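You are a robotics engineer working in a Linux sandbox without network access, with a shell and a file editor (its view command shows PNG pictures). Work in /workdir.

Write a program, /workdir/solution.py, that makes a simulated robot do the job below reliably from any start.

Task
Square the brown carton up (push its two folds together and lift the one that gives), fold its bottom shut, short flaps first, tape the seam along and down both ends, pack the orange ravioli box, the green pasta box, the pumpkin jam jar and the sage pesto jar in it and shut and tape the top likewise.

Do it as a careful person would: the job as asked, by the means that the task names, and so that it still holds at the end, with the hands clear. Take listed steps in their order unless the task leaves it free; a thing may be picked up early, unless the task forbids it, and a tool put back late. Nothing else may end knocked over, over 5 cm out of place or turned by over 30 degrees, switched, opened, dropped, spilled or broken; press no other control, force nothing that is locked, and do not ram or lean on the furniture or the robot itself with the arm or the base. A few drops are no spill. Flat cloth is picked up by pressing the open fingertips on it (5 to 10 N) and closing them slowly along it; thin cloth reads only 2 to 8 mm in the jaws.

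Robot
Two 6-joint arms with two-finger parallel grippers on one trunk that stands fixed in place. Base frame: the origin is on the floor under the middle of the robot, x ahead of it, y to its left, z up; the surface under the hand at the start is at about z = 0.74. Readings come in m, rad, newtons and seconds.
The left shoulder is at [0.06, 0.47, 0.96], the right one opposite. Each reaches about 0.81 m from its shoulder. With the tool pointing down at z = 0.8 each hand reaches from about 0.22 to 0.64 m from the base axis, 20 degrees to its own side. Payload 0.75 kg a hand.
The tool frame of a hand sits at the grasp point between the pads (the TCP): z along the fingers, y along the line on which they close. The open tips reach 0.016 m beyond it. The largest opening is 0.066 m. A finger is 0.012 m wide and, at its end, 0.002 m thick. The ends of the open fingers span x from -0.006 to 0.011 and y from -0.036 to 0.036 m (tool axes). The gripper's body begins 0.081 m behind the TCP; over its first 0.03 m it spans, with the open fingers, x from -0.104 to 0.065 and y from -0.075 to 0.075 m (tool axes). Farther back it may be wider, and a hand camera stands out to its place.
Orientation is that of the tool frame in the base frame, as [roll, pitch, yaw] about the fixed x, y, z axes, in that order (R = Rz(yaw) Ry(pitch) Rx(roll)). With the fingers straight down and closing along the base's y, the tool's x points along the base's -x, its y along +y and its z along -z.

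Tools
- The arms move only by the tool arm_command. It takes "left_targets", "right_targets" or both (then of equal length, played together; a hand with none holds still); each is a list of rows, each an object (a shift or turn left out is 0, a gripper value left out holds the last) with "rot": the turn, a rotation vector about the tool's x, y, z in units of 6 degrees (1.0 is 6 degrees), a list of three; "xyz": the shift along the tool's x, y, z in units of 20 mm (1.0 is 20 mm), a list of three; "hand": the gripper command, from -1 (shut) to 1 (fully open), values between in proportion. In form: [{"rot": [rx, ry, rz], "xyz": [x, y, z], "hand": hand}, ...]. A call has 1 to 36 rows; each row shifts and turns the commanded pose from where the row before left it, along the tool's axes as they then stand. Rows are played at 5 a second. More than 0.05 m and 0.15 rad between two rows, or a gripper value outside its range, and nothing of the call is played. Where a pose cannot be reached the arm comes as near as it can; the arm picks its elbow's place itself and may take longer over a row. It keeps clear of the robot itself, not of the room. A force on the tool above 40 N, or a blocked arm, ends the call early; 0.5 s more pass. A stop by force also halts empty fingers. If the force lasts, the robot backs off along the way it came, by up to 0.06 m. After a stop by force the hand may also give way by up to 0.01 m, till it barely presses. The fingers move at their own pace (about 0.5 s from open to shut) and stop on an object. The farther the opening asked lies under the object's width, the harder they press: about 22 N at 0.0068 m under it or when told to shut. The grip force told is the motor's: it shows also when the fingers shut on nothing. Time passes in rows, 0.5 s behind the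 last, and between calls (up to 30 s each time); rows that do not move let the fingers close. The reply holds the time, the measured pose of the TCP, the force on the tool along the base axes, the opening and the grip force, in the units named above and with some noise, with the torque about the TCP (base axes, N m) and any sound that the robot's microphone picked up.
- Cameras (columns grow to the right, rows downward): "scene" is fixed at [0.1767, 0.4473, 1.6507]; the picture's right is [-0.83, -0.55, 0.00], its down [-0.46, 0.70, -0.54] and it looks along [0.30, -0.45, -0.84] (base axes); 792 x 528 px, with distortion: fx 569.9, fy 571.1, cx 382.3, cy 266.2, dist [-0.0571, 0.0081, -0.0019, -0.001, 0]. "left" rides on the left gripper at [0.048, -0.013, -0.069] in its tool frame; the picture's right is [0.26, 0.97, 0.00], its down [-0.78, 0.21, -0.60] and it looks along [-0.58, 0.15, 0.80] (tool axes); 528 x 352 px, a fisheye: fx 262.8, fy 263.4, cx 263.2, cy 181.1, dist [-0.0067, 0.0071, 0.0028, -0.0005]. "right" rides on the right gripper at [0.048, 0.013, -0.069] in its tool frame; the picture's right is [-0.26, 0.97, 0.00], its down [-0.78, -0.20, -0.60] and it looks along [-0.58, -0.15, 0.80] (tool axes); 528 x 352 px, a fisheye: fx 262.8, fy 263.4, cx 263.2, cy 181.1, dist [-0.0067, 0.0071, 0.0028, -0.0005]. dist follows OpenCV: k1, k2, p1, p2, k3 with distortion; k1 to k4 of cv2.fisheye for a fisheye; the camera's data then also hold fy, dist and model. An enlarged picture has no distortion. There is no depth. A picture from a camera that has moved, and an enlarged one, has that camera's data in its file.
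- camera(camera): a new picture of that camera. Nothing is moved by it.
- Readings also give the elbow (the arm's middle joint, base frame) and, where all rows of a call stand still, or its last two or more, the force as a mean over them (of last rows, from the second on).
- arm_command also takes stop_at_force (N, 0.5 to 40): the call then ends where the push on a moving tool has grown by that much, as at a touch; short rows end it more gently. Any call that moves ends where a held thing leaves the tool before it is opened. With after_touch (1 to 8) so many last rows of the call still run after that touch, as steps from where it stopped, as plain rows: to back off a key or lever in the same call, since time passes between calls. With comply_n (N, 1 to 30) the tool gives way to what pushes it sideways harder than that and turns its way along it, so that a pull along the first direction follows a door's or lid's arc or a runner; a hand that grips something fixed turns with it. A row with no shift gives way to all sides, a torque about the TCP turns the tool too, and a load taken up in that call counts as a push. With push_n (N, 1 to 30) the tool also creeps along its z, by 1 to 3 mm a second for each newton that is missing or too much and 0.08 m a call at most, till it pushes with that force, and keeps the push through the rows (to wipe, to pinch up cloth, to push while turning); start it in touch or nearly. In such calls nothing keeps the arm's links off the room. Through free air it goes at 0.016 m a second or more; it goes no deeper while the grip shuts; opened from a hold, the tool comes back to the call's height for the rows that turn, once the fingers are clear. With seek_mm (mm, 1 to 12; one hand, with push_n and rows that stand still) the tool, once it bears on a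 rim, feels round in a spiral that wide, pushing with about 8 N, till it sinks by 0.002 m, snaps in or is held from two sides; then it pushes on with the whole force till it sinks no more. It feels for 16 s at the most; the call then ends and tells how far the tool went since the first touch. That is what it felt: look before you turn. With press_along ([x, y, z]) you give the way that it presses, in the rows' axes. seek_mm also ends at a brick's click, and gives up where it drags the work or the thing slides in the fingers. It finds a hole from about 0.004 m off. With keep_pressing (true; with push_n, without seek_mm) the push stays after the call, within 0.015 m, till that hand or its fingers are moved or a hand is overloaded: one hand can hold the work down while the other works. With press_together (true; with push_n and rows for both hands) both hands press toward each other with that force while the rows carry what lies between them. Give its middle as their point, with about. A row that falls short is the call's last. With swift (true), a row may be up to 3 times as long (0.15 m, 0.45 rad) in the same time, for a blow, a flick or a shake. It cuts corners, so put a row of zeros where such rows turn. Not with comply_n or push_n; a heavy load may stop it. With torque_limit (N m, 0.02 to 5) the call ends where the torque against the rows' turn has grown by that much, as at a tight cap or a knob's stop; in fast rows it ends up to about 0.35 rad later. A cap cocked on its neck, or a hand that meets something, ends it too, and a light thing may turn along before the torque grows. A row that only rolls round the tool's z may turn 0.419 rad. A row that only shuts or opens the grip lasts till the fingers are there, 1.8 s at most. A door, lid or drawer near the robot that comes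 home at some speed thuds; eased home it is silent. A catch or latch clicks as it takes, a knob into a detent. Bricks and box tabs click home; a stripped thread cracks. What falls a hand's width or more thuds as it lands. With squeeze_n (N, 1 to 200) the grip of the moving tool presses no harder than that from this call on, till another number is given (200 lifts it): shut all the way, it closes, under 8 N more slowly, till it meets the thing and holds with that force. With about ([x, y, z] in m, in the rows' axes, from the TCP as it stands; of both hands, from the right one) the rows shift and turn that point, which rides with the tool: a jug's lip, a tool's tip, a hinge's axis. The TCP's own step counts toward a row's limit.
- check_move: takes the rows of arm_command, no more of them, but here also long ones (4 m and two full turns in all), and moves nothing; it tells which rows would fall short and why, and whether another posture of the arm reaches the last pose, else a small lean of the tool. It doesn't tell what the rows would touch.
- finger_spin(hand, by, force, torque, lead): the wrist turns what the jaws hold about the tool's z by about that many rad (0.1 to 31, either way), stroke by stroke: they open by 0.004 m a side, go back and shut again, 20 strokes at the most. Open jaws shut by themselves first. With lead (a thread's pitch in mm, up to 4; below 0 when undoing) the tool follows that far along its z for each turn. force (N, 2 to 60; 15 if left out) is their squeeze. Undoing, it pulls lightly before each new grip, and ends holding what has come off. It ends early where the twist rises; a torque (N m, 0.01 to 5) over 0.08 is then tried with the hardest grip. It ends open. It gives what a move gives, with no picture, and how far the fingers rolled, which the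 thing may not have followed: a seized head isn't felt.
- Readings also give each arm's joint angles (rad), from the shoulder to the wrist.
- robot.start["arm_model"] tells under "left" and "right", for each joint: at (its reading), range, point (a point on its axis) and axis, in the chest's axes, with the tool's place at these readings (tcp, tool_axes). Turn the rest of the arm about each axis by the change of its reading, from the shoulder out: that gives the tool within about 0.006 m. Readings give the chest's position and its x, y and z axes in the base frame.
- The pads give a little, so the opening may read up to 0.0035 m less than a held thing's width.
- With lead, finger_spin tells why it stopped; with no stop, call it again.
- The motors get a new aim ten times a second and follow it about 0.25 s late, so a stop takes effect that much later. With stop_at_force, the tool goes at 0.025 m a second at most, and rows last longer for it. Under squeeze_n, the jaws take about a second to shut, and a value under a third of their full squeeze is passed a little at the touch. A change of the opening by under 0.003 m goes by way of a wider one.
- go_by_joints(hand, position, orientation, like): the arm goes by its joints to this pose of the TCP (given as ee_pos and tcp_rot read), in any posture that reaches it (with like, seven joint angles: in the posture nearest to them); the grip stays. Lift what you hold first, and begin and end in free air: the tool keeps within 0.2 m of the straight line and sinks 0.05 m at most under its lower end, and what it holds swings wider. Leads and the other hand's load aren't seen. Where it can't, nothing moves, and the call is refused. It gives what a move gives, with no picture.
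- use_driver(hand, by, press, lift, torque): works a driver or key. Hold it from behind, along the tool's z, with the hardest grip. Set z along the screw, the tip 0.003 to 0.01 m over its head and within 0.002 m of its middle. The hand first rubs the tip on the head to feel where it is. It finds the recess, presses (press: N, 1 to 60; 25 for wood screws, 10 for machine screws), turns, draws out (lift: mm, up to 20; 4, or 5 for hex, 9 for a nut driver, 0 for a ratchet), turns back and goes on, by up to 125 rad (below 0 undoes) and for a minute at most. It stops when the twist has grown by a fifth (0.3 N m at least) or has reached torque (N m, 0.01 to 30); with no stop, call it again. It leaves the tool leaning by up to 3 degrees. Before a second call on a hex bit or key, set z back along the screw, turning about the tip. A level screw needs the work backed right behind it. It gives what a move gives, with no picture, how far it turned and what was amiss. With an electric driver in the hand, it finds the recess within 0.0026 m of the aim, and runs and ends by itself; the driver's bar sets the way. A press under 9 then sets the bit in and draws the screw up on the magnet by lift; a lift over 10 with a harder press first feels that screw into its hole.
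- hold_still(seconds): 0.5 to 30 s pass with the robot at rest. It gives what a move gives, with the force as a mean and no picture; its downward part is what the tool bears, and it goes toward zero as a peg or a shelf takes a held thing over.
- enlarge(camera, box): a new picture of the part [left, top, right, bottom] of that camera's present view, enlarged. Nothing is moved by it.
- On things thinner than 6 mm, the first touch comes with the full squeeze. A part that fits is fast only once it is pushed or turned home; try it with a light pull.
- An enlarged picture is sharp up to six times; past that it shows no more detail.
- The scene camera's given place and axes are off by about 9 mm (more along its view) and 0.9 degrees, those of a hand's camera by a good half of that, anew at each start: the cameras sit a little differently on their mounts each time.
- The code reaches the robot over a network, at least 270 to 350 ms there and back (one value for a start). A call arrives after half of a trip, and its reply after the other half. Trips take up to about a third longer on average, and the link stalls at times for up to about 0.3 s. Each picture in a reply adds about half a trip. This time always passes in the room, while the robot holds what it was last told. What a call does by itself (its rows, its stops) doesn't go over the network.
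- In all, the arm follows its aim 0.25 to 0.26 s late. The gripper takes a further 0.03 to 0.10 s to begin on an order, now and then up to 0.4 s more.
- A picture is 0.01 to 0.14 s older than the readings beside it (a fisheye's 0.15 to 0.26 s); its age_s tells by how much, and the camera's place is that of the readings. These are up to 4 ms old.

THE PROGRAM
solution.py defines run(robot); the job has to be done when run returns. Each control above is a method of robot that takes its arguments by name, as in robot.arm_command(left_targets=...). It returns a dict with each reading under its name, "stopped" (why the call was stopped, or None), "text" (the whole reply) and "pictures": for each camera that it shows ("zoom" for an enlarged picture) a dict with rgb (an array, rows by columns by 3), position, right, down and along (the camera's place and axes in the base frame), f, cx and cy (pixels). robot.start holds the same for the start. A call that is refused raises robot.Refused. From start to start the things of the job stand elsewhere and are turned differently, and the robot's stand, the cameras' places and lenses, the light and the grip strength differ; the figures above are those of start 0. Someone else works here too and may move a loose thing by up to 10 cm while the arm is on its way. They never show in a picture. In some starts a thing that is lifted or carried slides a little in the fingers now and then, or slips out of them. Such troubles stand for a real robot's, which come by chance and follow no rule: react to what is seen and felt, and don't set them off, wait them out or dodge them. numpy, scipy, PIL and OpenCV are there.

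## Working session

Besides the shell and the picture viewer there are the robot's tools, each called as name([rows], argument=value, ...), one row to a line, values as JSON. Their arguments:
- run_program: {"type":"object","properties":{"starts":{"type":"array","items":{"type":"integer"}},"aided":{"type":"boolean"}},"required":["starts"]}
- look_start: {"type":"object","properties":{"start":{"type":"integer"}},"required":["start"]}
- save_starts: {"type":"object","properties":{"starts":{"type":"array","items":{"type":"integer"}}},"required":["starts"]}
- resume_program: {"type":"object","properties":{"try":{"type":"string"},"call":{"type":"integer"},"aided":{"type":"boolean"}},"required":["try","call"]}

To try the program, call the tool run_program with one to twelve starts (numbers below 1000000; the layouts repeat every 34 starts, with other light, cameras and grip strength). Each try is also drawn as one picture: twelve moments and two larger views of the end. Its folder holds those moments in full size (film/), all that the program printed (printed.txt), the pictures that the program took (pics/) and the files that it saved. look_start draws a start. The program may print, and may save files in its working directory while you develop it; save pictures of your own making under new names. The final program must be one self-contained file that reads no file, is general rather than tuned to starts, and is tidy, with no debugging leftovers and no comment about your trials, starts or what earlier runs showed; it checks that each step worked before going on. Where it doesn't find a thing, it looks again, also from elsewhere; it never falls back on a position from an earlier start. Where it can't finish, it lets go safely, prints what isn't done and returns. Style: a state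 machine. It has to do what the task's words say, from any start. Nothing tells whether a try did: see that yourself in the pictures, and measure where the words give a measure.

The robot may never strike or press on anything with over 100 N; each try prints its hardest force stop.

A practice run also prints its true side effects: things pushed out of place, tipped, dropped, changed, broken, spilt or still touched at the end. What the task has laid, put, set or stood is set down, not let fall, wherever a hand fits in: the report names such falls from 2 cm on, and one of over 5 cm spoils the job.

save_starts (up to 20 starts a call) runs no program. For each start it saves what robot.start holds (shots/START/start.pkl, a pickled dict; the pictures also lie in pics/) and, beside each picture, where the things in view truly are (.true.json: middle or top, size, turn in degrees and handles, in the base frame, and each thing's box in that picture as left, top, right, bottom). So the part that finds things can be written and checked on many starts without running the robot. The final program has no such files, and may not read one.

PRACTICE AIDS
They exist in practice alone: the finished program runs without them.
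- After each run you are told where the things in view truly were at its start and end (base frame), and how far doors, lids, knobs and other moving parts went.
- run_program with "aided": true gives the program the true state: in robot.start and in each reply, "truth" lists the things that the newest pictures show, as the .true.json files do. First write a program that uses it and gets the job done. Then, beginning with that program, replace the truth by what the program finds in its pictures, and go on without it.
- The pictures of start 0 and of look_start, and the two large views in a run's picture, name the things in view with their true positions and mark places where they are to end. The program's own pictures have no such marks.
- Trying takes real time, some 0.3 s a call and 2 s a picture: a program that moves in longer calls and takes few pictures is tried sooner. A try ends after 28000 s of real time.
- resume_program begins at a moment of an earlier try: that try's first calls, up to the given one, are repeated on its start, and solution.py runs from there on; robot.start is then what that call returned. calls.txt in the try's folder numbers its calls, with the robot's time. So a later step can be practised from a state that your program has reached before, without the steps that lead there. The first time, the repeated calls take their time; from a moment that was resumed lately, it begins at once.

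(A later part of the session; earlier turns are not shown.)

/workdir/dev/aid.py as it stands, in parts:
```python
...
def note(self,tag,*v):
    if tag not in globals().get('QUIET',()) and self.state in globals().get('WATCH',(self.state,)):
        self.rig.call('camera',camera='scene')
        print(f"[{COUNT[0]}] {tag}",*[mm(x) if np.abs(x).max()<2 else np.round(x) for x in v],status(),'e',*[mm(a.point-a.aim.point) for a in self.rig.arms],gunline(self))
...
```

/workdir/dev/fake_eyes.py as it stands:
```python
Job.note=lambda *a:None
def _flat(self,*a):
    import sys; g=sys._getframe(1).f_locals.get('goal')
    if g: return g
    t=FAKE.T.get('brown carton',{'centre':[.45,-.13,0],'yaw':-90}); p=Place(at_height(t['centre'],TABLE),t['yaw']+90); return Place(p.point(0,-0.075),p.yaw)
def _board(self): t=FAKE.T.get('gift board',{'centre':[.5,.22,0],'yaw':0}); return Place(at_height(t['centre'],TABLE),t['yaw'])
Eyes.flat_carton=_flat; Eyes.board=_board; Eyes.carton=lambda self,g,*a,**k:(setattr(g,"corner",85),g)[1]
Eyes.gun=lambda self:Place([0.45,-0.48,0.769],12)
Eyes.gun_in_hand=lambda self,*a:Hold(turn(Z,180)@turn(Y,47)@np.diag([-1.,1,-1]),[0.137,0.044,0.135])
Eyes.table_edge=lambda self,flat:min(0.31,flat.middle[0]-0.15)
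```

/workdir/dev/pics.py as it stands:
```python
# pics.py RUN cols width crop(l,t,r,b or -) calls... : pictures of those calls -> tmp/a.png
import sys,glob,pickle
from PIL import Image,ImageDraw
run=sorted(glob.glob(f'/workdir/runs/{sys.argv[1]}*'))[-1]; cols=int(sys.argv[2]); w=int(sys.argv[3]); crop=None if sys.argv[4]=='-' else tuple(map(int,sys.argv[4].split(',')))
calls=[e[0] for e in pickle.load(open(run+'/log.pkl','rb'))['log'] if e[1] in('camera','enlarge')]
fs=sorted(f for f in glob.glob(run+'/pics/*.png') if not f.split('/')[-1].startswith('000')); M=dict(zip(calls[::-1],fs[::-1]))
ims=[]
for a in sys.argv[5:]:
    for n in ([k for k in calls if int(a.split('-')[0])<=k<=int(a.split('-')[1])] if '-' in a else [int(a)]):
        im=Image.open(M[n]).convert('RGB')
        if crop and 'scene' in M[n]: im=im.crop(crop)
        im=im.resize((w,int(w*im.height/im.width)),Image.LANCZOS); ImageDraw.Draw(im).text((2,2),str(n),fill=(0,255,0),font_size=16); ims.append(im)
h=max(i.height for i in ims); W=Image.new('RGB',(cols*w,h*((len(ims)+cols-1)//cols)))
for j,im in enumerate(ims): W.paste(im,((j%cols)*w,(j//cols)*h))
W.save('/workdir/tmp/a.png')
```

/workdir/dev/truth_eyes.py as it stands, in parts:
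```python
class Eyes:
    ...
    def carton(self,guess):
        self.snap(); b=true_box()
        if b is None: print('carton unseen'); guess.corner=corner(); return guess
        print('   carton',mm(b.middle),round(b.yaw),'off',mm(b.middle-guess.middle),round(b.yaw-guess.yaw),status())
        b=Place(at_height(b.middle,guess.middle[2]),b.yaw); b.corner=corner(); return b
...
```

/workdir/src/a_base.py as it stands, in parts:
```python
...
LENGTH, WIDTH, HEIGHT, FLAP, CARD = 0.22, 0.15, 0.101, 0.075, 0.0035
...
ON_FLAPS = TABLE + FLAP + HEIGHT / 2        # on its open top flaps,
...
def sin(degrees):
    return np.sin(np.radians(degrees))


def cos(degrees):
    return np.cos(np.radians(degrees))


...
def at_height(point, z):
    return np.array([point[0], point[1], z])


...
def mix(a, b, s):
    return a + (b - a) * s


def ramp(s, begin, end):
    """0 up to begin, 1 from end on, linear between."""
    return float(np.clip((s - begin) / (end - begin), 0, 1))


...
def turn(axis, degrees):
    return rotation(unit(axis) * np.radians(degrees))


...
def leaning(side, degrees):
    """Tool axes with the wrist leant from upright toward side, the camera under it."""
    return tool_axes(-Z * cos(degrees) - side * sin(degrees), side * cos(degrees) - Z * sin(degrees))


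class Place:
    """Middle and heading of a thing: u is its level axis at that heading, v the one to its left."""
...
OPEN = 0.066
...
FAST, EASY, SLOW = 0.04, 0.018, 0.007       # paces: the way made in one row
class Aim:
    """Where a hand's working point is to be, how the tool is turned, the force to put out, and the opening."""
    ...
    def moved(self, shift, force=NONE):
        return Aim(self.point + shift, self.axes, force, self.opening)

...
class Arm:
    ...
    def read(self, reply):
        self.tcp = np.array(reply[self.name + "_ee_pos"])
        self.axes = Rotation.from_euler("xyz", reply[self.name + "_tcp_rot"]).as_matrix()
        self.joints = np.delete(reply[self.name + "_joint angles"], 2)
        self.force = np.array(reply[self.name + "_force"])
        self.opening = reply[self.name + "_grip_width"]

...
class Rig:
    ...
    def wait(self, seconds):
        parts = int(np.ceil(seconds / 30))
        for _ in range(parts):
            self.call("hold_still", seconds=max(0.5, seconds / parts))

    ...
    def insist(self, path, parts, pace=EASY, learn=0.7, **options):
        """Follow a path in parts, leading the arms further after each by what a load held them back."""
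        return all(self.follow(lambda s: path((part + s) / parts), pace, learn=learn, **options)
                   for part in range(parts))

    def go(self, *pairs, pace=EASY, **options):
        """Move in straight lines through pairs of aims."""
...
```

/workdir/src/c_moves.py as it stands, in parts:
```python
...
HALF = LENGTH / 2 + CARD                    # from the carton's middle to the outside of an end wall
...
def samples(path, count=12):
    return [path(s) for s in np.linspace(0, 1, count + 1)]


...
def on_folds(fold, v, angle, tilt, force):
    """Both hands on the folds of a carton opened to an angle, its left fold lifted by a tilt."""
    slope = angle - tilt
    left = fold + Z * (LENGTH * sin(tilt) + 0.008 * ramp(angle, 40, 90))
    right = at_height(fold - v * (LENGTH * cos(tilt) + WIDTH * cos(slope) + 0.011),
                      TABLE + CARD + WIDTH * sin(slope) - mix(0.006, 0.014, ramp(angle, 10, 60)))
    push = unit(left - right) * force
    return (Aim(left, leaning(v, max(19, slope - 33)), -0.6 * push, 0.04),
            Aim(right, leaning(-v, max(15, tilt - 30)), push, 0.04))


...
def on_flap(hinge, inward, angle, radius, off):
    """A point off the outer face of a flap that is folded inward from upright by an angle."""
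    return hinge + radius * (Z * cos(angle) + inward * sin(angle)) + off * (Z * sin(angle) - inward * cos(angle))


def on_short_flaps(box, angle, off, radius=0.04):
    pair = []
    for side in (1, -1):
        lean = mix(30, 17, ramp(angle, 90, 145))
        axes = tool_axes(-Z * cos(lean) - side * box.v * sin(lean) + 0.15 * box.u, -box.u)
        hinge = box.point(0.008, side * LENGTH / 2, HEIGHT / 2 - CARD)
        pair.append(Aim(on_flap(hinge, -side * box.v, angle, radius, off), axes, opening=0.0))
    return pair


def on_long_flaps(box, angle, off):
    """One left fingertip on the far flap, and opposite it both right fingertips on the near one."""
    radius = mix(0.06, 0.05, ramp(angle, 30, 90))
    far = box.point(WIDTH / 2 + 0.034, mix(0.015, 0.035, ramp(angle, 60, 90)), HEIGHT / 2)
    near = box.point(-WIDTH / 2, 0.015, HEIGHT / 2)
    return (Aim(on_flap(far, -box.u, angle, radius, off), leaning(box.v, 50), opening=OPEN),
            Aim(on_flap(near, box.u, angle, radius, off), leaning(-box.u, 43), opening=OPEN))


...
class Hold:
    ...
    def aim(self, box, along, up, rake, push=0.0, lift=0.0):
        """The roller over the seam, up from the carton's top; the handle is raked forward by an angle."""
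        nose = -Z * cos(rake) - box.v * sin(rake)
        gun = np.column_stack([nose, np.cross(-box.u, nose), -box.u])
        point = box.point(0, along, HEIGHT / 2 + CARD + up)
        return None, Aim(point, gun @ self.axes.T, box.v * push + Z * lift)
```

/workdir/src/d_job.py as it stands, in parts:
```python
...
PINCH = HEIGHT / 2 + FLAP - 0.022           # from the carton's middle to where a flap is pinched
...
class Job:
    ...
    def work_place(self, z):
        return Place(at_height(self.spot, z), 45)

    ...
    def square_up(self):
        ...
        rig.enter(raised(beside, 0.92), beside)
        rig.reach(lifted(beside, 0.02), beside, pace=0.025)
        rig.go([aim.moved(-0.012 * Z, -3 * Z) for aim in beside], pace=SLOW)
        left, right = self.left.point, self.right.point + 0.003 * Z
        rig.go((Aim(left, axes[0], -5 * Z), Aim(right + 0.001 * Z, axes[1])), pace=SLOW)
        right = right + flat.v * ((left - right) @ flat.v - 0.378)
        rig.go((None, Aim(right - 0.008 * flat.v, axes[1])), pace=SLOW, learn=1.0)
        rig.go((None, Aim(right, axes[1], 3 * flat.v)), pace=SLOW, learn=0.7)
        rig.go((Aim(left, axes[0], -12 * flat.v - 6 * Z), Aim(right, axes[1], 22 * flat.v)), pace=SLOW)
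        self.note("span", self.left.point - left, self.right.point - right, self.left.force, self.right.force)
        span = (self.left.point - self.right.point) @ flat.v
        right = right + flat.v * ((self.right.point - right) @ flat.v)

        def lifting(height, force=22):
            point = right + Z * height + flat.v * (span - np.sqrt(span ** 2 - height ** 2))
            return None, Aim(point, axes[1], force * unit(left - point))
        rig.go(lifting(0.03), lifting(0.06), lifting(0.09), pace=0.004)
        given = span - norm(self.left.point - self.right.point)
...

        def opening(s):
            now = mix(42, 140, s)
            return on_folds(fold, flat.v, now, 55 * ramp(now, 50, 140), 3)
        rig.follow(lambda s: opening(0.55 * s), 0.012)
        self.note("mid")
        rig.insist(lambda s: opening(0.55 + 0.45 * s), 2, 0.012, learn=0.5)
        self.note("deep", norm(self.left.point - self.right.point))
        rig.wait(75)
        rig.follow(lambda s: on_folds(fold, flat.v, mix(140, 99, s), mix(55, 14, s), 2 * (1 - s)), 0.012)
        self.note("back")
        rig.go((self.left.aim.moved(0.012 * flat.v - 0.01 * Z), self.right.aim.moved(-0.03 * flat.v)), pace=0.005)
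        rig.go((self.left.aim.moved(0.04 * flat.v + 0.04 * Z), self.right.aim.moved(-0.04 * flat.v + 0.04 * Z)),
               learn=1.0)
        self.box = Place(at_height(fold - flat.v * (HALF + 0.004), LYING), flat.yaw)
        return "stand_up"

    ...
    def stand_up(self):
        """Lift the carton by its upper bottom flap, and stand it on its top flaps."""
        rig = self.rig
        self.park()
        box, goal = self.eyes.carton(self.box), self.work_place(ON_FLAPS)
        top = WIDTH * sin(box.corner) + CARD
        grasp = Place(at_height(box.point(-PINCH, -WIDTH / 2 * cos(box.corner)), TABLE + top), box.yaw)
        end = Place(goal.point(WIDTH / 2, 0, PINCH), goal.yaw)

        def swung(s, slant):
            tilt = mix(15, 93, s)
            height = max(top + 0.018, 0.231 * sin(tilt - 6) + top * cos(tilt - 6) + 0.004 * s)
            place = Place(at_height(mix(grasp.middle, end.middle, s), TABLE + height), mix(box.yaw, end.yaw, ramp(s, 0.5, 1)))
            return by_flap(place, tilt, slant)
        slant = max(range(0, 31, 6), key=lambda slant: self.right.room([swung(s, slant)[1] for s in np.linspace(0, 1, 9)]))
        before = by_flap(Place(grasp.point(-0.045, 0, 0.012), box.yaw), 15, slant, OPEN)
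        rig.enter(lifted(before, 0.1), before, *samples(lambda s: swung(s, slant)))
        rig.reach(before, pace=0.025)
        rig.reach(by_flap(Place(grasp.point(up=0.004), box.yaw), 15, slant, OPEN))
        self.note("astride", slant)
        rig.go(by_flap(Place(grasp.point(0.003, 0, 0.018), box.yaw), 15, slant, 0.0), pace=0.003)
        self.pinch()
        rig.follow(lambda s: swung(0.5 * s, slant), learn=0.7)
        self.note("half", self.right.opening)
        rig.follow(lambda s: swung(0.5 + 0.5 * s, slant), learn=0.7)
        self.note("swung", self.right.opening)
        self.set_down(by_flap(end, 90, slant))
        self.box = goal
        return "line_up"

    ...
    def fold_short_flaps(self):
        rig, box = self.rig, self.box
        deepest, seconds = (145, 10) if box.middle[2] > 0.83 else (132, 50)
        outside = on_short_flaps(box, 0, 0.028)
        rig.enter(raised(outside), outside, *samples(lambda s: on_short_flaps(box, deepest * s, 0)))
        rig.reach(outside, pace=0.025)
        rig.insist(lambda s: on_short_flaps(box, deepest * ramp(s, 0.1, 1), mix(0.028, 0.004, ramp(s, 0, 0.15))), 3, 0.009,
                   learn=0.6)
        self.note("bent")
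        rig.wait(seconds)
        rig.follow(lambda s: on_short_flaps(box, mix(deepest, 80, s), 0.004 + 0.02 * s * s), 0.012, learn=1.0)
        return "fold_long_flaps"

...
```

```bash
cd /workdir && python3 - <<'E'
s=open('src/c_moves.py').read()
s=s.replace('''    left = fold + Z * (LENGTH * sin(tilt) + 0.008 * ramp(angle, 40, 90))
    right = at_height(fold - v * (LENGTH * cos(tilt) + WIDTH * cos(slope) + 0.011),
''','''    crease = fold - v * LENGTH
    left = crease + v * LENGTH * cos(tilt) + Z * (LENGTH * sin(tilt) + 0.011 * ramp(angle, 40, 90))
    right = at_height(crease - v * (WIDTH * cos(slope) + 0.011),
''')
a=s.index('def on_short_flaps'); b=s.index('def on_long_flaps')
s=s[:a]+'''def on_short_flaps(box, angle, off):
    """The open hands square the carton as they begin; they shut and turn to pass between the long flaps."""
    turned, pair = ramp(angle, 72, 92), []
    for side in (1, -1):
        axes = leaning(side * box.v, mix(35, 17, ramp(angle, 92, 145))) @ turn(Z, -90 * side * turned)
        hinge = box.point(0, side * LENGTH / 2, HEIGHT / 2 - CARD)
        point = on_flap(hinge, -side * box.v, angle, mix(0.052, 0.042, ramp(angle, 60, 130)), off)
        pair.append(Aim(point, axes, opening=0.0 if angle > 70 else OPEN))
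    return pair


'''+s[b:]
open('src/c_moves.py','w').write(s)
s=open('src/d_job.py').read()
s=s.replace('''        rig.go((Aim(left, axes[0], -12 * flat.v - 6 * Z), Aim(right, axes[1], 22 * flat.v)), pace=SLOW)
''','''        rig.go((Aim(left, axes[0], -9 * flat.v - 6 * Z), Aim(right, axes[1], 12 * flat.v)), pace=SLOW)
        push = np.clip(12 + 0.9 * (20 + self.right.force @ flat.v), 10, 28)
        rig.go((None, Aim(right, axes[1], push * flat.v)), pace=SLOW)
''').replace("def lifting(height, force=22)","def lifting(height, force=push)").replace('self.note("span",','self.note("span",push,')
s=s.replace("now = mix(42, 140, s)","now = mix(42, 138, s)").replace("55 * ramp(now, 50, 140), 3)","53 * ramp(now, 50, 138), 3)")
a=s.index('        rig.wait(75)'); b=s.index('        self.box = Place(at_height(fold - flat.v * (HALF')
s=s[:a]+'''        rig.wait(100)
        rig.insist(lambda s: on_folds(fold, flat.v, mix(138, 97, s), mix(53, 7, s), 2 * (1 - s)), 2, 0.01, learn=0.7)
        self.note("back")
        rig.go((self.left.aim.moved(0.016 * flat.v - 0.012 * Z), None), pace=0.004)
        self.note("left off")
        rig.go((self.left.aim.moved(0.02 * flat.v + 0.03 * Z), self.right.aim.moved(-0.03 * flat.v)), pace=SLOW)
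        rig.go((self.left.aim.moved(0.02 * flat.v + 0.04 * Z), self.right.aim.moved(-0.02 * flat.v + 0.04 * Z)),
               learn=1.0)
'''+s[b:]
s=s.replace("box, goal = self.eyes.carton(self.box), self.work_place(ON_FLAPS)\n        top","box, goal = self.eyes.carton(self.box), Place(at_height(self.spot - 0.03 * Y, ON_FLAPS), 15)\n        top")
s=s.replace("(145, 10) if","(145, 35) if").replace("(132, 50)","(132, 70)")
s=s.replace("samples(lambda s: on_short_flaps(box, deepest * s, 0)))","samples(lambda s: on_short_flaps(box, deepest * s, 0), 36))")
a=s.index('        rig.insist(lambda s: on_short_flaps(box, deepest * ramp'); b=s.index('        self.note("bent")')
s=s[:a]+'''        rig.insist(lambda s: on_short_flaps(box, 70 * ramp(s, 0.2, 1), mix(0.028, 0.004, ramp(s, 0, 0.3))), 2, 0.008)
        self.note("squared")
        rig.insist(lambda s: on_short_flaps(box, mix(70, deepest, s), 0.004), 3, 0.009)
'''+s[b:]
s=s.replace("mix(deepest, 80, s), 0.004 + 0.02 * s * s)","mix(deepest, 92, s), 0.004 + 0.02 * s * s)")
open('src/d_job.py','w').write(s)
E
./mk -t -s return_gun; python3 dev/fake.py 14 30 23 24 5 0
```

```text
FAKE 14 done 370 s 96 calls == cut done [103] 370s  | ? tNone
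FAKE 30 done 387 s 104 calls == cut done [111] 387s  | ? tNone
FAKE 23 square_up left limit [ 1.24  0.75  1.61  3.02  0.2  -3.04]
FAKE 23 stand_up left limit [ 1.23  0.44  1.92  3.04  0.23 -3.04]
FAKE 23 done 394 s 104 calls == cut done [111] 394s  | ? tNone
FAKE 24 done 390 s 105 calls == cut done [112] 390s  | ? tNone
FAKE 5 done 386 s 104 calls == cut done [111] 386s  | ? tNone
FAKE 0 done 388 s 105 calls == cut done [112] 388s  | ? tNone
```

```bash
cd /workdir && sed -i 's/mix(138, 97, s), mix(53, 7, s)/mix(138, 101, s), mix(53, 12, s)/; s/self.left.aim.moved(0.016 \* flat.v - 0.012 \* Z), None)/self.left.aim.moved(0.018 * flat.v - 0.004 * Z), None)/' src/d_job.py && sed -i 's/max(19, slope - 33)/np.clip(slope - 33, 19, 52)/' src/c_moves.py && ./mk -t -s return_gun; python3 dev/fake.py 23
```

```text
FAKE 23 square_up left limit [ 1.23  0.71  1.67  3.02  0.18 -3.03]
FAKE 23 done 393 s 104 calls == cut done [111] 393s  | ? tNone
```

run_program(starts=[14,24,30,23], aided=true)

```text
start 14: the program ran to its end; ended at 402 s after 138 calls; force stops 3, the hardest at 42 N; side effects: pc carton is still touched; pc carton left is still touched; pc carton back bottom is still touched; pc gun is still touched; picture: runs/040_start14/film.png
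truly, at the start (base frame, m): brown carton middle [0.369, -0.03, 0.742], turned -72.0 degrees; orange ravioli box middle [0.518, 0.282, 0.768], turned -83.0 degrees; brown carton inside top [0.327, -0.044, 0.818], turned -72.0 degrees; green pasta box middle [0.424, 0.271, 0.768], turned -83.0 degrees; pumpkin jam jar middle [0.314, 0.306, 0.772], turned -83.0 degrees; sage pesto jar middle [0.325, 0.211, 0.772], turned -83.0 degrees; gift board middle [0.414, 0.27, 0.744], turned -83.0 degrees; brown carton left wall middle [0.358, 0.004, 0.748], turned to 2.0 degrees (shut 90.0, open 0.0); brown carton left bottom flap middle [0.278, -0.023, 0.748], turned to 0.0 degrees (shut 90.0, open 0.0); brown carton front bottom flap middle [0.285, -0.058, 0.742], turned to 0.0 degrees (shut 90.0, open 0.0); brown carton left top flap middle [0.439, 0.031, 0.748], turned to 0.0 degrees (shut 90.0, open 0.0); brown carton front top flap middle [0.454, -0.002, 0.742], turned to 0.0 degrees (shut 90.0, open 0.0); brown carton back wall middle [0.417, -0.172, 0.751], turned to 178.0 degrees (shut 90.0, open 0.0); brown carton back bottom flap middle [0.332, -0.2, 0.751], turned to 0.0 degrees (shut 90.0, open 0.0); brown carton back top flap middle [0.501, -0.144, 0.751], turned to 0.0 degrees (shut 90.0, open 0.0); brown carton right bottom flap middle [0.347, -0.232, 0.744], turned to -0.0 degrees (shut 90.0, open 0.0)
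truly, at the end (base frame, m): brown carton middle [0.277, -0.102, 0.867], turned 25.0 degrees; orange ravioli box middle [0.518, 0.282, 0.768], turned -83.0 degrees; brown carton inside top [0.242, -0.029, 0.904], turned 25.0 degrees; green pasta box middle [0.424, 0.271, 0.768], turned -83.0 degrees; pumpkin jam jar middle [0.314, 0.306, 0.772], turned -83.0 degrees; sage pesto jar middle [0.325, 0.211, 0.772], turned -83.0 degrees; brown carton front bottom flap middle [0.271, -0.095, 0.956], turned to -0.2 degrees (shut 90.0, open 0.0); red tape gun middle [0.207, -0.128, 1.058], turned -95.0 degrees; brown carton back bottom flap middle [0.284, 0.026, 0.926], turned to 63.1 degrees (shut 90.0, open 0.0); brown carton right bottom flap middle [0.393, 0.028, 0.943], turned to -34.3 degrees (shut 90.0, open 0.0); brown carton back wall middle [0.274, 0.051, 0.855], turned to 114.6 degrees (shut 90.0, open 0.0); brown carton left bottom flap middle [0.173, -0.066, 0.943], turned to 6.3 degrees (shut 90.0, open 0.0); brown carton front top flap middle [0.282, -0.109, 0.779], turned to -0.4 degrees (shut 90.0, open 0.0); brown carton right top flap middle [0.392, 0.015, 0.781], turned to -16.6 degrees (shut 90.0, open 0.0); brown carton left wall middle [0.174, -0.072, 0.859], turned to 65.4 degrees (shut 90.0, open 0.0); brown carton back top flap middle [0.287, 0.028, 0.773], turned to 29.2 degrees (shut 90.0, open 0.0)
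truly, parts that move: brown carton left wall turns from 90 (shut) to 0 (open) degrees: 2 at the start, 2 to 134.2 on the way, 65.4 at the end; brown carton left bottom flap turns from 90 (shut) to 0 (open) degrees: 0 at the start, -3.6 to 32.5 on the way, 6.3 at the end; brown carton front bottom flap turns from 90 (shut) to 0 (open) degrees: 0 at the start, -18.8 to 3.6 on the way, -0.2 at the end; brown carton left top flap turns from 90 (shut) to 0 (open) degrees: 0 at the start, -2.1 to 6 on the way, -0.4 at the end; brown carton front top flap turns from 90 (shut) to 0 (open) degrees: 0 at the start, -4.3 to 4.3 on the way, -0.4 at the end; brown carton back wall turns from 90 (shut) to 0 (open) degrees: 178 at the start, 45.8 to 178 on the way, 114.6 at the end; brown carton back bottom flap turns from 90 (shut) to 0 (open) degrees: 0 at the start, -44 to 63.1 on the way, 63.1 at the end; brown carton back top flap turns from 90 (shut) to 0 (open) degrees: 0 at the start, -0.7 to 29.2 on the way, 29.2 at the end

start 24: the program ran to its end; ended at 55 s after 30 calls; force stops 0; side effects: none; picture: runs/040_start24/film.png
truly, at the start (base frame, m): brown carton middle [0.453, -0.134, 0.742], turned -60.0 degrees; orange ravioli box middle [0.436, 0.112, 0.768], turned 100.0 degrees; brown carton inside top [0.414, -0.156, 0.818], turned -60.0 degrees; green pasta box middle [0.529, 0.128, 0.768], turned 100.0 degrees; pumpkin jam jar middle [0.641, 0.099, 0.772], turned 100.0 degrees; sage pesto jar middle [0.624, 0.194, 0.772], turned 100.0 degrees; gift board middle [0.539, 0.13, 0.744], turned 100.0 degrees; brown carton left bottom flap middle [0.362, -0.146, 0.748], turned to 0.0 degrees (shut 90.0, open 0.0); brown carton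 front bottom flap middle [0.376, -0.178, 0.742], turned to 0.0 degrees (shut 90.0, open 0.0); brown carton left wall middle [0.436, -0.104, 0.748], turned to 2.0 degrees (shut 90.0, open 0.0); brown carton left top flap middle [0.509, -0.062, 0.748], turned to 0.0 degrees (shut 90.0, open 0.0); brown carton front top flap middle [0.53, -0.09, 0.742], turned to 0.0 degrees (shut 90.0, open 0.0); brown carton back bottom flap middle [0.45, -0.308, 0.751], turned to 0.0 degrees (shut 90.0, open 0.0); brown carton back wall middle [0.527, -0.264, 0.751], turned to 178.0 degrees (shut 90.0, open 0.0); brown carton right bottom flap middle [0.471, -0.337, 0.744], turned to -0.0 degrees (shut 90.0, open 0.0); brown carton right wall middle [0.545, -0.295, 0.744], turned to 2.0 degrees (shut 90.0, open 0.0)
truly, at the end (base frame, m): brown carton middle [0.46, -0.103, 0.742], turned -73.0 degrees; orange ravioli box middle [0.435, 0.117, 0.768], turned 100.0 degrees; brown carton inside top [0.418, -0.116, 0.818], turned -73.0 degrees; green pasta box middle [0.529, 0.133, 0.768], turned 100.0 degrees; pumpkin jam jar middle [0.64, 0.104, 0.772], turned 99.0 degrees; sage pesto jar middle [0.624, 0.198, 0.772], turned 99.0 degrees; brown carton left wall middle [0.45, -0.07, 0.748], turned to 2.0 degrees (shut 90.0, open 0.0); brown carton left bottom flap middle [0.369, -0.094, 0.748], turned to 0.0 degrees (shut 90.0, open 0.0); brown carton left top flap middle [0.531, -0.045, 0.748], turned to 0.2 degrees (shut 90.0, open 0.0); brown carton right wall middle [0.514, -0.28, 0.744], turned to 2.0 degrees (shut 90.0, open 0.0); brown carton front bottom flap middle [0.375, -0.129, 0.742], turned to 0.0 degrees (shut 90.0, open 0.0); brown carton front top flap middle [0.545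, -0.077, 0.742], turned to 0.0 degrees (shut 90.0, open 0.0); red tape gun middle [0.464, -0.515, 0.769], turned 13.0 degrees; brown carton back wall middle [0.504, -0.247, 0.751], turned to 178.0 degrees (shut 90.0, open 0.0); brown carton right bottom flap middle [0.433, -0.305, 0.744], turned to -0.1 degrees (shut 90.0, open 0.0); brown carton back top flap middle [0.589, -0.221, 0.751], turned to 0.1 degrees (shut 90.0, open 0.0)
truly, parts that move: brown carton left bottom flap turns from 90 (shut) to 0 (open) degrees: 0 at the start, 0 to 0 on the way, 0 at the end; brown carton front bottom flap turns from 90 (shut) to 0 (open) degrees: 0 at the start, 0 to 0 on the way, 0 at the end; brown carton left wall turns from 90 (shut) to 0 (open) degrees: 2 at the start, 2 to 2 on the way, 2 at the end; brown carton left top flap turns from 90 (shut) to 0 (open) degrees: 0 at the start, 0 to 0.2 on the way, 0.2 at the end; brown carton front top flap turns from 90 (shut) to 0 (open) degrees: 0 at the start, 0 to 0.1 on the way, 0 at the end; brown carton back bottom flap turns from 90 (shut) to 0 (open) degrees: 0 at the start, 0 to 0 on the way, 0 at the end; brown carton back wall turns from 90 (shut) to 0 (open) degrees: 178 at the start, 178 to 178 on the way, 178 at the end; brown carton right bottom flap turns from 90 (shut) to 0 (open) degrees: -0 at the start, -0.1 to -0 on the way, -0.1 at the end

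start 30: the program ran to its end; ended at 409 s after 150 calls; force stops 4, the hardest at 54 N; side effects: pc carton front top is still touched; pc gun is still touched; pc carton right bottom is still touched; pc carton front bottom is still touched; picture: runs/040_start30/film.png
truly, at the start (base frame, m): brown carton middle [0.455, -0.104, 0.742], turned -124.0 degrees; orange ravioli box middle [0.312, 0.244, 0.768], turned 70.0 degrees; brown carton inside top [0.418, -0.079, 0.818], turned -124.0 degrees; green pasta box middle [0.402, 0.211, 0.768], turned 70.0 degrees; pumpkin jam jar middle [0.484, 0.131, 0.772], turned 70.0 degrees; sage pesto jar middle [0.517, 0.221, 0.772], turned 70.0 degrees; gift board middle [0.411, 0.208, 0.744], turned 70.0 degrees; brown carton back bottom flap middle [0.298, -0.18, 0.751], turned to 0.0 degrees (shut 90.0, open 0.0); brown carton front bottom flap middle [0.381, -0.055, 0.742], turned to 0.0 degrees (shut 90.0, open 0.0); brown carton left bottom flap middle [0.404, -0.028, 0.748], turned to 0.0 degrees (shut 90.0, open 0.0); brown carton right bottom flap middle [0.282, -0.211, 0.744], turned to -0.0 degrees (shut 90.0, open 0.0); brown carton back wall middle [0.372, -0.229, 0.751], turned to 178.0 degrees (shut 90.0, open 0.0); brown carton left wall middle [0.474, -0.075, 0.748], turned to 2.0 degrees (shut 90.0, open 0.0); brown carton right wall middle [0.352, -0.258, 0.744], turned to 2.0 degrees (shut 90.0, open 0.0); brown carton back top flap middle [0.446, -0.278, 0.751], turned to 0.0 degrees (shut 90.0, open 0.0); brown carton front top flap middle [0.529, -0.153, 0.742], turned to 0.0 degrees (shut 90.0, open 0.0)
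truly, at the end (base frame, m): brown carton middle [0.295, -0.07, 0.935], turned -43.0 degrees; orange ravioli box middle [0.312, 0.244, 0.768], turned 70.0 degrees; brown carton inside top [0.355, -0.006, 0.925], turned -43.0 degrees; green pasta box middle [0.402, 0.211, 0.768], turned 70.0 degrees; pumpkin jam jar middle [0.484, 0.131, 0.772], turned 70.0 degrees; sage pesto jar middle [0.517, 0.221, 0.772], turned 70.0 degrees; brown carton right wall middle [0.427, -0.111, 0.888], turned to 80.0 degrees (shut 90.0, open 0.0); brown carton right bottom flap middle [0.451, -0.064, 0.953], turned to 24.6 degrees (shut 90.0, open 0.0); brown carton back wall middle [0.397, 0.002, 0.845], turned to 100.0 degrees (shut 90.0, open 0.0); red tape gun middle [0.285, -0.108, 1.021], turned -70.0 degrees; brown carton front bottom flap middle [0.329, -0.035, 1.009], turned to -7.6 degrees (shut 90.0, open 0.0); brown carton right top flap middle [0.392, -0.147, 0.82], turned to 0.0 degrees (shut 90.0, open 0.0); brown carton back bottom flap middle [0.441, 0.047, 0.904], turned to -24.1 degrees (shut 90.0, open 0.0); brown carton back top flap middle [0.36, -0.036, 0.773], turned to -0.6 degrees (shut 90.0, open 0.0); brown carton front top flap middle [0.259, -0.108, 0.863], turned to 0.9 degrees (shut 90.0, open 0.0); brown carton left bottom flap middle [0.312, 0.053, 0.953], turned to 44.6 degrees (shut 90.0, open 0.0)
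truly, parts that move: brown carton back bottom flap turns from 90 (shut) to 0 (open) degrees: 0 at the start, -33.8 to 2.9 on the way, -24.1 at the end; brown carton front bottom flap turns from 90 (shut) to 0 (open) degrees: 0 at the start, -32.4 to 2.9 on the way, -7.6 at the end; brown carton left bottom flap turns from 90 (shut) to 0 (open) degrees: 0 at the start, 0 to 77.3 on the way, 44.6 at the end; brown carton right bottom flap turns from 90 (shut) to 0 (open) degrees: -0 at the start, -0 to 56.1 on the way, 24.6 at the end; brown carton back wall turns from 90 (shut) to 0 (open) degrees: 178 at the start, 45 to 178 on the way, 100 at the end; brown carton left wall turns from 90 (shut) to 0 (open) degrees: 2 at the start, 2 to 135 on the way, 80.8 at the end; brown carton right wall turns from 90 (shut) to 0 (open) degrees: 2 at the start, 2 to 135 on the way, 80 at the end; brown carton back top flap turns from 90 (shut) to 0 (open) degrees: 0 at the start, -5.9 to 6 on the way, -0.6 at the end

start 23: the program ran to its end; ended at 51 s after 27 calls; force stops 0; side effects: none; picture: runs/040_start23/film.png
truly, at the start (base frame, m): brown carton middle [0.331, -0.264, 0.742], turned -72.0 degrees; orange ravioli box middle [0.318, 0.152, 0.768], turned 77.0 degrees; brown carton inside top [0.289, -0.278, 0.818], turned -72.0 degrees; green pasta box middle [0.411, 0.131, 0.768], turned 77.0 degrees; pumpkin jam jar middle [0.502, 0.06, 0.772], turned 77.0 degrees; sage pesto jar middle [0.524, 0.154, 0.772], turned 77.0 degrees; gift board middle [0.42, 0.129, 0.744], turned 77.0 degrees; brown carton back top flap middle [0.463, -0.378, 0.751], turned to 0.0 degrees (shut 90.0, open 0.0); brown carton back wall middle [0.379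, -0.406, 0.751], turned to 178.0 degrees (shut 90.0, open 0.0); brown carton front top flap middle [0.415, -0.235, 0.742], turned to 0.0 degrees (shut 90.0, open 0.0); brown carton left top flap middle [0.401, -0.203, 0.748], turned to 0.0 degrees (shut 90.0, open 0.0); brown carton left wall middle [0.32, -0.23, 0.748], turned to 2.0 degrees (shut 90.0, open 0.0); brown carton back bottom flap middle [0.295, -0.434, 0.751], turned to 0.0 degrees (shut 90.0, open 0.0); brown carton front bottom flap middle [0.247, -0.292, 0.742], turned to 0.0 degrees (shut 90.0, open 0.0); brown carton left bottom flap middle [0.24, -0.257, 0.748], turned to 0.0 degrees (shut 90.0, open 0.0); carton leaflet middle [0.701, -0.276, 0.873], turned -108.0 degrees
truly, at the end (base frame, m): brown carton middle [0.31, -0.229, 0.742], turned -72.0 degrees; orange ravioli box middle [0.318, 0.152, 0.768], turned 77.0 degrees; brown carton inside top [0.268, -0.243, 0.818], turned -72.0 degrees; green pasta box middle [0.411, 0.131, 0.768], turned 77.0 degrees; pumpkin jam jar middle [0.502, 0.06, 0.772], turned 77.0 degrees; sage pesto jar middle [0.524, 0.154, 0.772], turned 77.0 degrees; brown carton left wall middle [0.299, -0.196, 0.751], turned to 3.9 degrees (shut 90.0, open 0.0); brown carton right wall middle [0.369, -0.405, 0.747], turned to 3.9 degrees (shut 90.0, open 0.0); brown carton left bottom flap middle [0.218, -0.223, 0.75], turned to 0.5 degrees (shut 90.0, open 0.0); brown carton back wall middle [0.357, -0.371, 0.756], turned to 176.1 degrees (shut 90.0, open 0.0); brown carton right bottom flap middle [0.288, -0.432, 0.747], turned to 0.0 degrees (shut 90.0, open 0.0); brown carton right top flap middle [0.449, -0.378, 0.747], turned to 0.0 degrees (shut 90.0, open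 0.0); red tape gun middle [0.326, -0.605, 0.769], turned 8.0 degrees; brown carton left top flap middle [0.38, -0.169, 0.751], turned to 0.0 degrees (shut 90.0, open 0.0); brown carton front bottom flap middle [0.226, -0.257, 0.742], turned to 0.0 degrees (shut 90.0, open 0.0); brown carton back bottom flap middle [0.273, -0.399, 0.756], turned to 0.0 degrees (shut 90.0, open 0.0)
truly, parts that move: brown carton back top flap turns from 90 (shut) to 0 (open) degrees: 0 at the start, 0 to 0 on the way, 0 at the end; brown carton back wall turns from 90 (shut) to 0 (open) degrees: 178 at the start, 155.3 to 178 on the way, 176.1 at the end; brown carton front top flap turns from 90 (shut) to 0 (open) degrees: 0 at the start, 0 to 0.1 on the way, 0.1 at the end; brown carton left top flap turns from 90 (shut) to 0 (open) degrees: 0 at the start, 0 to 0 on the way, 0 at the end; brown carton left wall turns from 90 (shut) to 0 (open) degrees: 2 at the start, 2 to 24.7 on the way, 3.9 at the end; brown carton back bottom flap turns from 90 (shut) to 0 (open) degrees: 0 at the start, 0 to 0 on the way, 0 at the end; brown carton front bottom flap turns from 90 (shut) to 0 (open) degrees: 0 at the start, -0.9 to 0.1 on the way, 0 at the end; brown carton left bottom flap turns from 90 (shut) to 0 (open) degrees: 0 at the start, 0 to 2.4 on the way, 0.5 at the end
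```

```bash
cd /workdir; ./o 040 . 60 135 | grep -v "^==\|astride\|half\|pinched\|mid lw\|goal"
```

```text
--- runs/040_start14
[15] span 19.0 [3 1 0] [-4 0 1] [-2 11 3] [2 -20 -3] lw=2 | [390 -90 747] 16 t0 e [3 1 0] [-4 0 1] 
[17] given 20 89 [-3 6 -2] [1 -4 -6] lw=37 | [387 -78 793] 16 t1 e [3 -1 1] [-10 16 -1] 
[22] deep 165 lw=133 | [390 -70 912] 10 t59 e [0 0 2] [2 0 3] 
[29] back lw=96 | [377 -24 845] 15 t15 e [3 3 0] [3 -3 5] 
[31] left off lw=81 | [376 -20 817] 15 t0 e [0 -1 1] [3 -2 5] 
 carton [380 -34 814] 14 off [10 -10 -4] -4 lw=70 | [380 -34 814] 14 t0
[50] swung 3 bbf=-3 lw=79 | [361 -121 906] 9 t95 e [-2 -2 6] [-1 -1 -2] 
[52] down bbf=-2 lw=79 | [365 -118 882] 9 t93 e [-2 -2 6] [1 1 -7] 
 carton [356 -106 866] 7 off [-24 54 1] -8 | [356 -106 866] 7 t90
[63] down btf=2 fbf=4 lw=80 | [374 -134 870] 37 t90 e [-1 2 7] [-1 2 4] 
 carton [372 -132 866] 38 off [-8 -2 1] -7 lw=80 | [372 -132 866] 38 t90
[72] squared bbf=-20 fbf=-19 lbf=32 lw=55 rbf=34 | [340 -164 866] 68 t90 e [0 -3 18] [9 -4 14] 
 ! 73 [] stopped in row 36 (left hand): the arm was blocked; the commanded pose is now the measured
[74] bent bbf=-30 btf=5 fbf=-6 lbf=11 lw=46 rbf=38 | [345 -154 866] 78 t90 e [0 0 0] [0 0 0] 
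 carton [332 -107 865] 71 off [-40 25 0] 33 bbf=-13 fbf=-4 lbf=10 lw=68 rbf=15 | [332 -107 865] 71 t91
 ! 89 [] stopped in row 3 (left hand): the force on the tool passed its limit at 40 N (the readings
[90] folded bbf=47 btf=16 fbf=-3 ftf=-3 lbf=5 lw=33 rbf=-40 rtf=-12 | [343 -68 864] -264 t92 e [0 0 0] [0 0 0] 
 carton [353 -130 866] 73 off [20 -23 1] 2 bbf=24 fbf=-3 lbf=4 lw=64 rbf=-19 | [353 -130 866] 73 t91
[102] gun up 22 bbf=24 fbf=-3 lbf=4 lw=64 rbf=-19 rtf=-12 | [353 -130 866] 73 t91 e [3 2 7] [1 -7 -6] 
 ! 107 [] stopped in row 3 (left hand): the force on the tool passed its limit at 42 N (the readings
 ! 108 [] stopped in row 4 (left hand): the force on the tool passed its limit at 40 N (the readings
 hold [153 45 124]
 hold [142 57 125]
[116] on wall bbf=24 fbf=-6 lbf=8 lw=59 rbf=-19 | [342 -91 866] -269 t91 e [0 0 0] [-25 9 7] roller [-65 -106 -48] slip [-2 1 0]
[118] on top bbf=24 fbf=-6 lbf=8 lw=59 rbf=-17 | [334 -88 870] -269 t92 e [0 0 0] [-19 2 4] roller [-69 -90 9] slip [3 0 1]
[121] left off bbf=24 fbf=-6 lbf=8 lw=66 rbf=-15 | [286 -48 876] -251 t88 e [-11 -3 -43] [-7 0 10] roller [-103 -55 3] slip [1 -13 15]
[126] at end bbf=62 btf=28 lbf=8 lw=65 rbf=-34 rtf=-17 | [275 -26 862] -65 t95 e [-8 11 -20] [-21 24 15] roller [114 -85 43] slip [67 -
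[128] round bbf=62 btf=29 lbf=7 lw=65 rbf=-34 rtf=-17 | [275 -26 861] -65 t95 e [-8 11 -20] [-14 24 26] roller [120 -122 61] slip [79 -
[130] down bbf=62 btf=29 lbf=7 lw=65 rbf=-34 rtf=-17 | [275 -26 861] -65 t95 e [-8 11 -20] [9 11 42] roller [158 -135 64] slip [83 -81 
[132] rake 40 bbf=62 btf=29 lbf=7 lw=65 rbf=-34 rtf=-17 | [275 -26 861] -65 t95 e [-8 11 -20] [7 5 29] roller [166 -151 40] slip [80 -6
[134] rake 28 bbf=62 btf=29 lbf=7 lw=65 rbf=-34 rtf=-17 | [276 -26 861] -65 t95 e [-8 11 -20] [11 -4 22] roller [147 -182 22] slip [66 
[136] rake 16 bbf=63 fbf=-3 lbf=7 lw=66 rbf=-34 rtf=-17 | [275 -26 861] -65 t95 e [-8 11 -20] [13 -6 18] roller [149 -168 15] slip [64 
[138] away bbf=63 btf=29 lbf=6 lw=65 rbf=-34 rtf=-17 | [276 -26 861] -65 t95 e [-8 11 -21] [10 8 29] roller [123 -192 38] slip [66 -18 
--- runs/040_start23
[15] missed [5 3 0] 0 lw=2 | [329 -302 746] 18 t0 e [-3 0 3] [0 0 2] 
[24] span 10.0 [0 1 0] [-3 -5 3] [-6 17 11] [8 -21 -2] lw=3 | [327 -294 748] 17 t0 e [0 1 0] [-3 -5 3] 
[26] given 8 90 [-4 13 -0] [3 -7 -6] lbf=2 lw=25 | [328 -289 792] 18 t5 e [2 -4 1] [-6 2 0] 
TROUBLE the carton did not open
--- runs/040_start24
[16] missed [3 3 0] 2.0 | [494 -211 746] 20 t0 e [-4 -3 0] [-5 -1 0] 
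[27] span 20.0 [6 -3 5] [-12 11 -1] [-4 10 2] [15 -12 -7] lw=2 | [485 -190 747] 17 t0 e [6 -3 5] [-12 11 -1] 
[29] given 8 90 [-2 9 4] [3 -16 -1] lw=2 | [482 -179 793] 17 t15 e [9 -2 7] [-8 4 0] 
TROUBLE the carton did not open
--- runs/040_start30
[16] missed [-23 12 0] -8.0 | [389 -154 746] -18 t0 e [-1 -1 5] [0 -3 -1] 
[27] span 18.0 [4 0 0] [5 5 1] [-6 19 5] [-9 -15 4] lw=2 | [396 -140 747] -18 t0 e [4 0 0] [5 5 1] 
[29] given 17 92 [-2 10 4] [-1 -4 -8] lw=36 | [396 -133 790] -17 t1 e [-1 -5 0] [13 9 2] 
[34] deep 161 lw=135 | [398 -124 910] -16 t60 e [1 1 -2] [7 1 8] 
[41] back lw=94 | [421 -66 847] -20 t16 e [18 21 -2] [6 6 10] 
[43] left off lw=95 | [418 -66 846] -18 t15 e [6 3 -1] [6 6 10] 
 carton [417 -53 817] -19 off [1 29 -1] -1 | [417 -53 817] -19 t0
[63] swung 3 bbf=-2 lw=78 | [372 -149 891] 17 t91 e [-6 2 1] [-1 0 6] 
[65] down lw=78 | [376 -148 866] 17 t90 e [-6 1 1] [1 1 0] 
 carton [376 -148 866] 17 off [-4 11 1] 2 | [376 -148 866] 17 t90
[76] down lw=79 | [380 -129 866] 46 t90 e [-5 3 1] [2 2 1] 
 carton [380 -128 866] 45 off [-1 1 1] 0 lw=79 | [380 -128 866] 45 t90
[87] squared bbf=-19 fbf=-14 lbf=47 lw=74 rbf=53 | [378 -143 866] 61 t90 e [-2 -6 19] [4 -5 16] 
 ! 88 [] stopped in row 34 (right hand): the force on the tool passed its limit at 40 N (the readin
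[89] bent bbf=-32 btf=-4 fbf=-32 lbf=57 lw=66 rbf=56 | [384 -143 866] 76 t90 e [0 0 0] [0 0 0] 
 ! 92 [] stopped in row 3 (right hand): the force on the tool passed its limit at 54 N (the reading
 carton [385 -140 866] 69 off [6 -11 1] 24 bbf=-16 fbf=-16 lbf=31 lw=65 rbf=31 | [385 -140 866] 69 t90
 ! 100 [] stopped in row 3 (left hand): the force on the tool passed its limit at 40 N (the readings
[101] folded btf=5 fbf=3 lbf=29 lw=89 rbf=29 | [423 -151 867] 70 t90 e [0 0 0] [0 0 0] 
 ! 103 [] stopped in row 3 (left hand): the force on the tool passed its limit at 41 N (the readings
 carton [438 -142 866] 70 off [53 -2 1] 1 bbf=-4 fbf=-4 lbf=29 lw=89 rbf=30 | [438 -142 866] 70 t90
[114] gun up 22 fbf=-4 lbf=29 rbf=30 | ? t90 e [4 4 12] [-3 -12 -1] 
 hold [134 28 146]
 hold [137 33 143]
[127] on wall bbf=-4 ftf=6 lbf=77 lw=91 rbf=30 | [397 -123 866] 70 t90 e [-3 -3 13] [-32 10 2] roller [-5 -135 -52] slip [1 2 -2]
[129] on top bbf=-4 ftf=6 lbf=77 lw=91 rbf=30 | [397 -123 866] 70 t90 e [-3 -2 13] [-21 3 -4] roller [-6 -122 6] slip [1 -2 1]
[132] left off bbf=-9 fbf=-5 lbf=46 lw=90 rbf=30 | [324 -96 866] 64 t90 e [-2 2 -35] [-11 -3 -11] roller [-9 -129 -6] slip [14 -3 -4]
[138] at end bbf=-24 btf=-3 fbf=-8 lbf=45 rbf=23 | [340 -40 890] 47 t129 e [-16 8 -43] [-32 21 -15] roller [-112 -36 -25] slip [47 -7 -
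[140] round bbf=-24 fbf=-8 lbf=45 rbf=23 | [342 -38 889] 46 t129 e [-17 9 -44] [-21 16 -10] roller [-124 -18 -45] slip [46 -5 -42]
[142] down bbf=-24 fbf=-8 lbf=45 lw=81 rbf=23 | [344 -36 889] 47 t127 e [-17 9 -45] [3 -10 0] roller [-147 -60 -73] slip [56 -5 -63]
[144] rake 40 bbf=-24 btf=-2 fbf=-8 lbf=45 rbf=23 | [344 -36 889] 47 t127 e [-17 9 -46] [4 -14 0] roller [-143 -66 -70] slip [53 -7 -59
[146] rake 28 bbf=-24 fbf=-8 lbf=45 rbf=24 | [344 -36 890] 47 t127 e [-17 9 -46] [8 -18 -2] roller [-144 -75 -71] slip [54 -6 -60]
[148] rake 16 bbf=-24 fbf=-8 lbf=45 rbf=24 | [344 -35 890] 48 t127 e [-17 9 -47] [10 -16 0] roller [-142 -74 -71] slip [53 -4 -59]
[150] away bbf=-24 fbf=-8 lbf=45 rbf=25 | [346 -34 890] 47 t126 e [-17 9 -47] [-4 4 5] roller [-141 -13 -65] slip [48 -4 -46]
```

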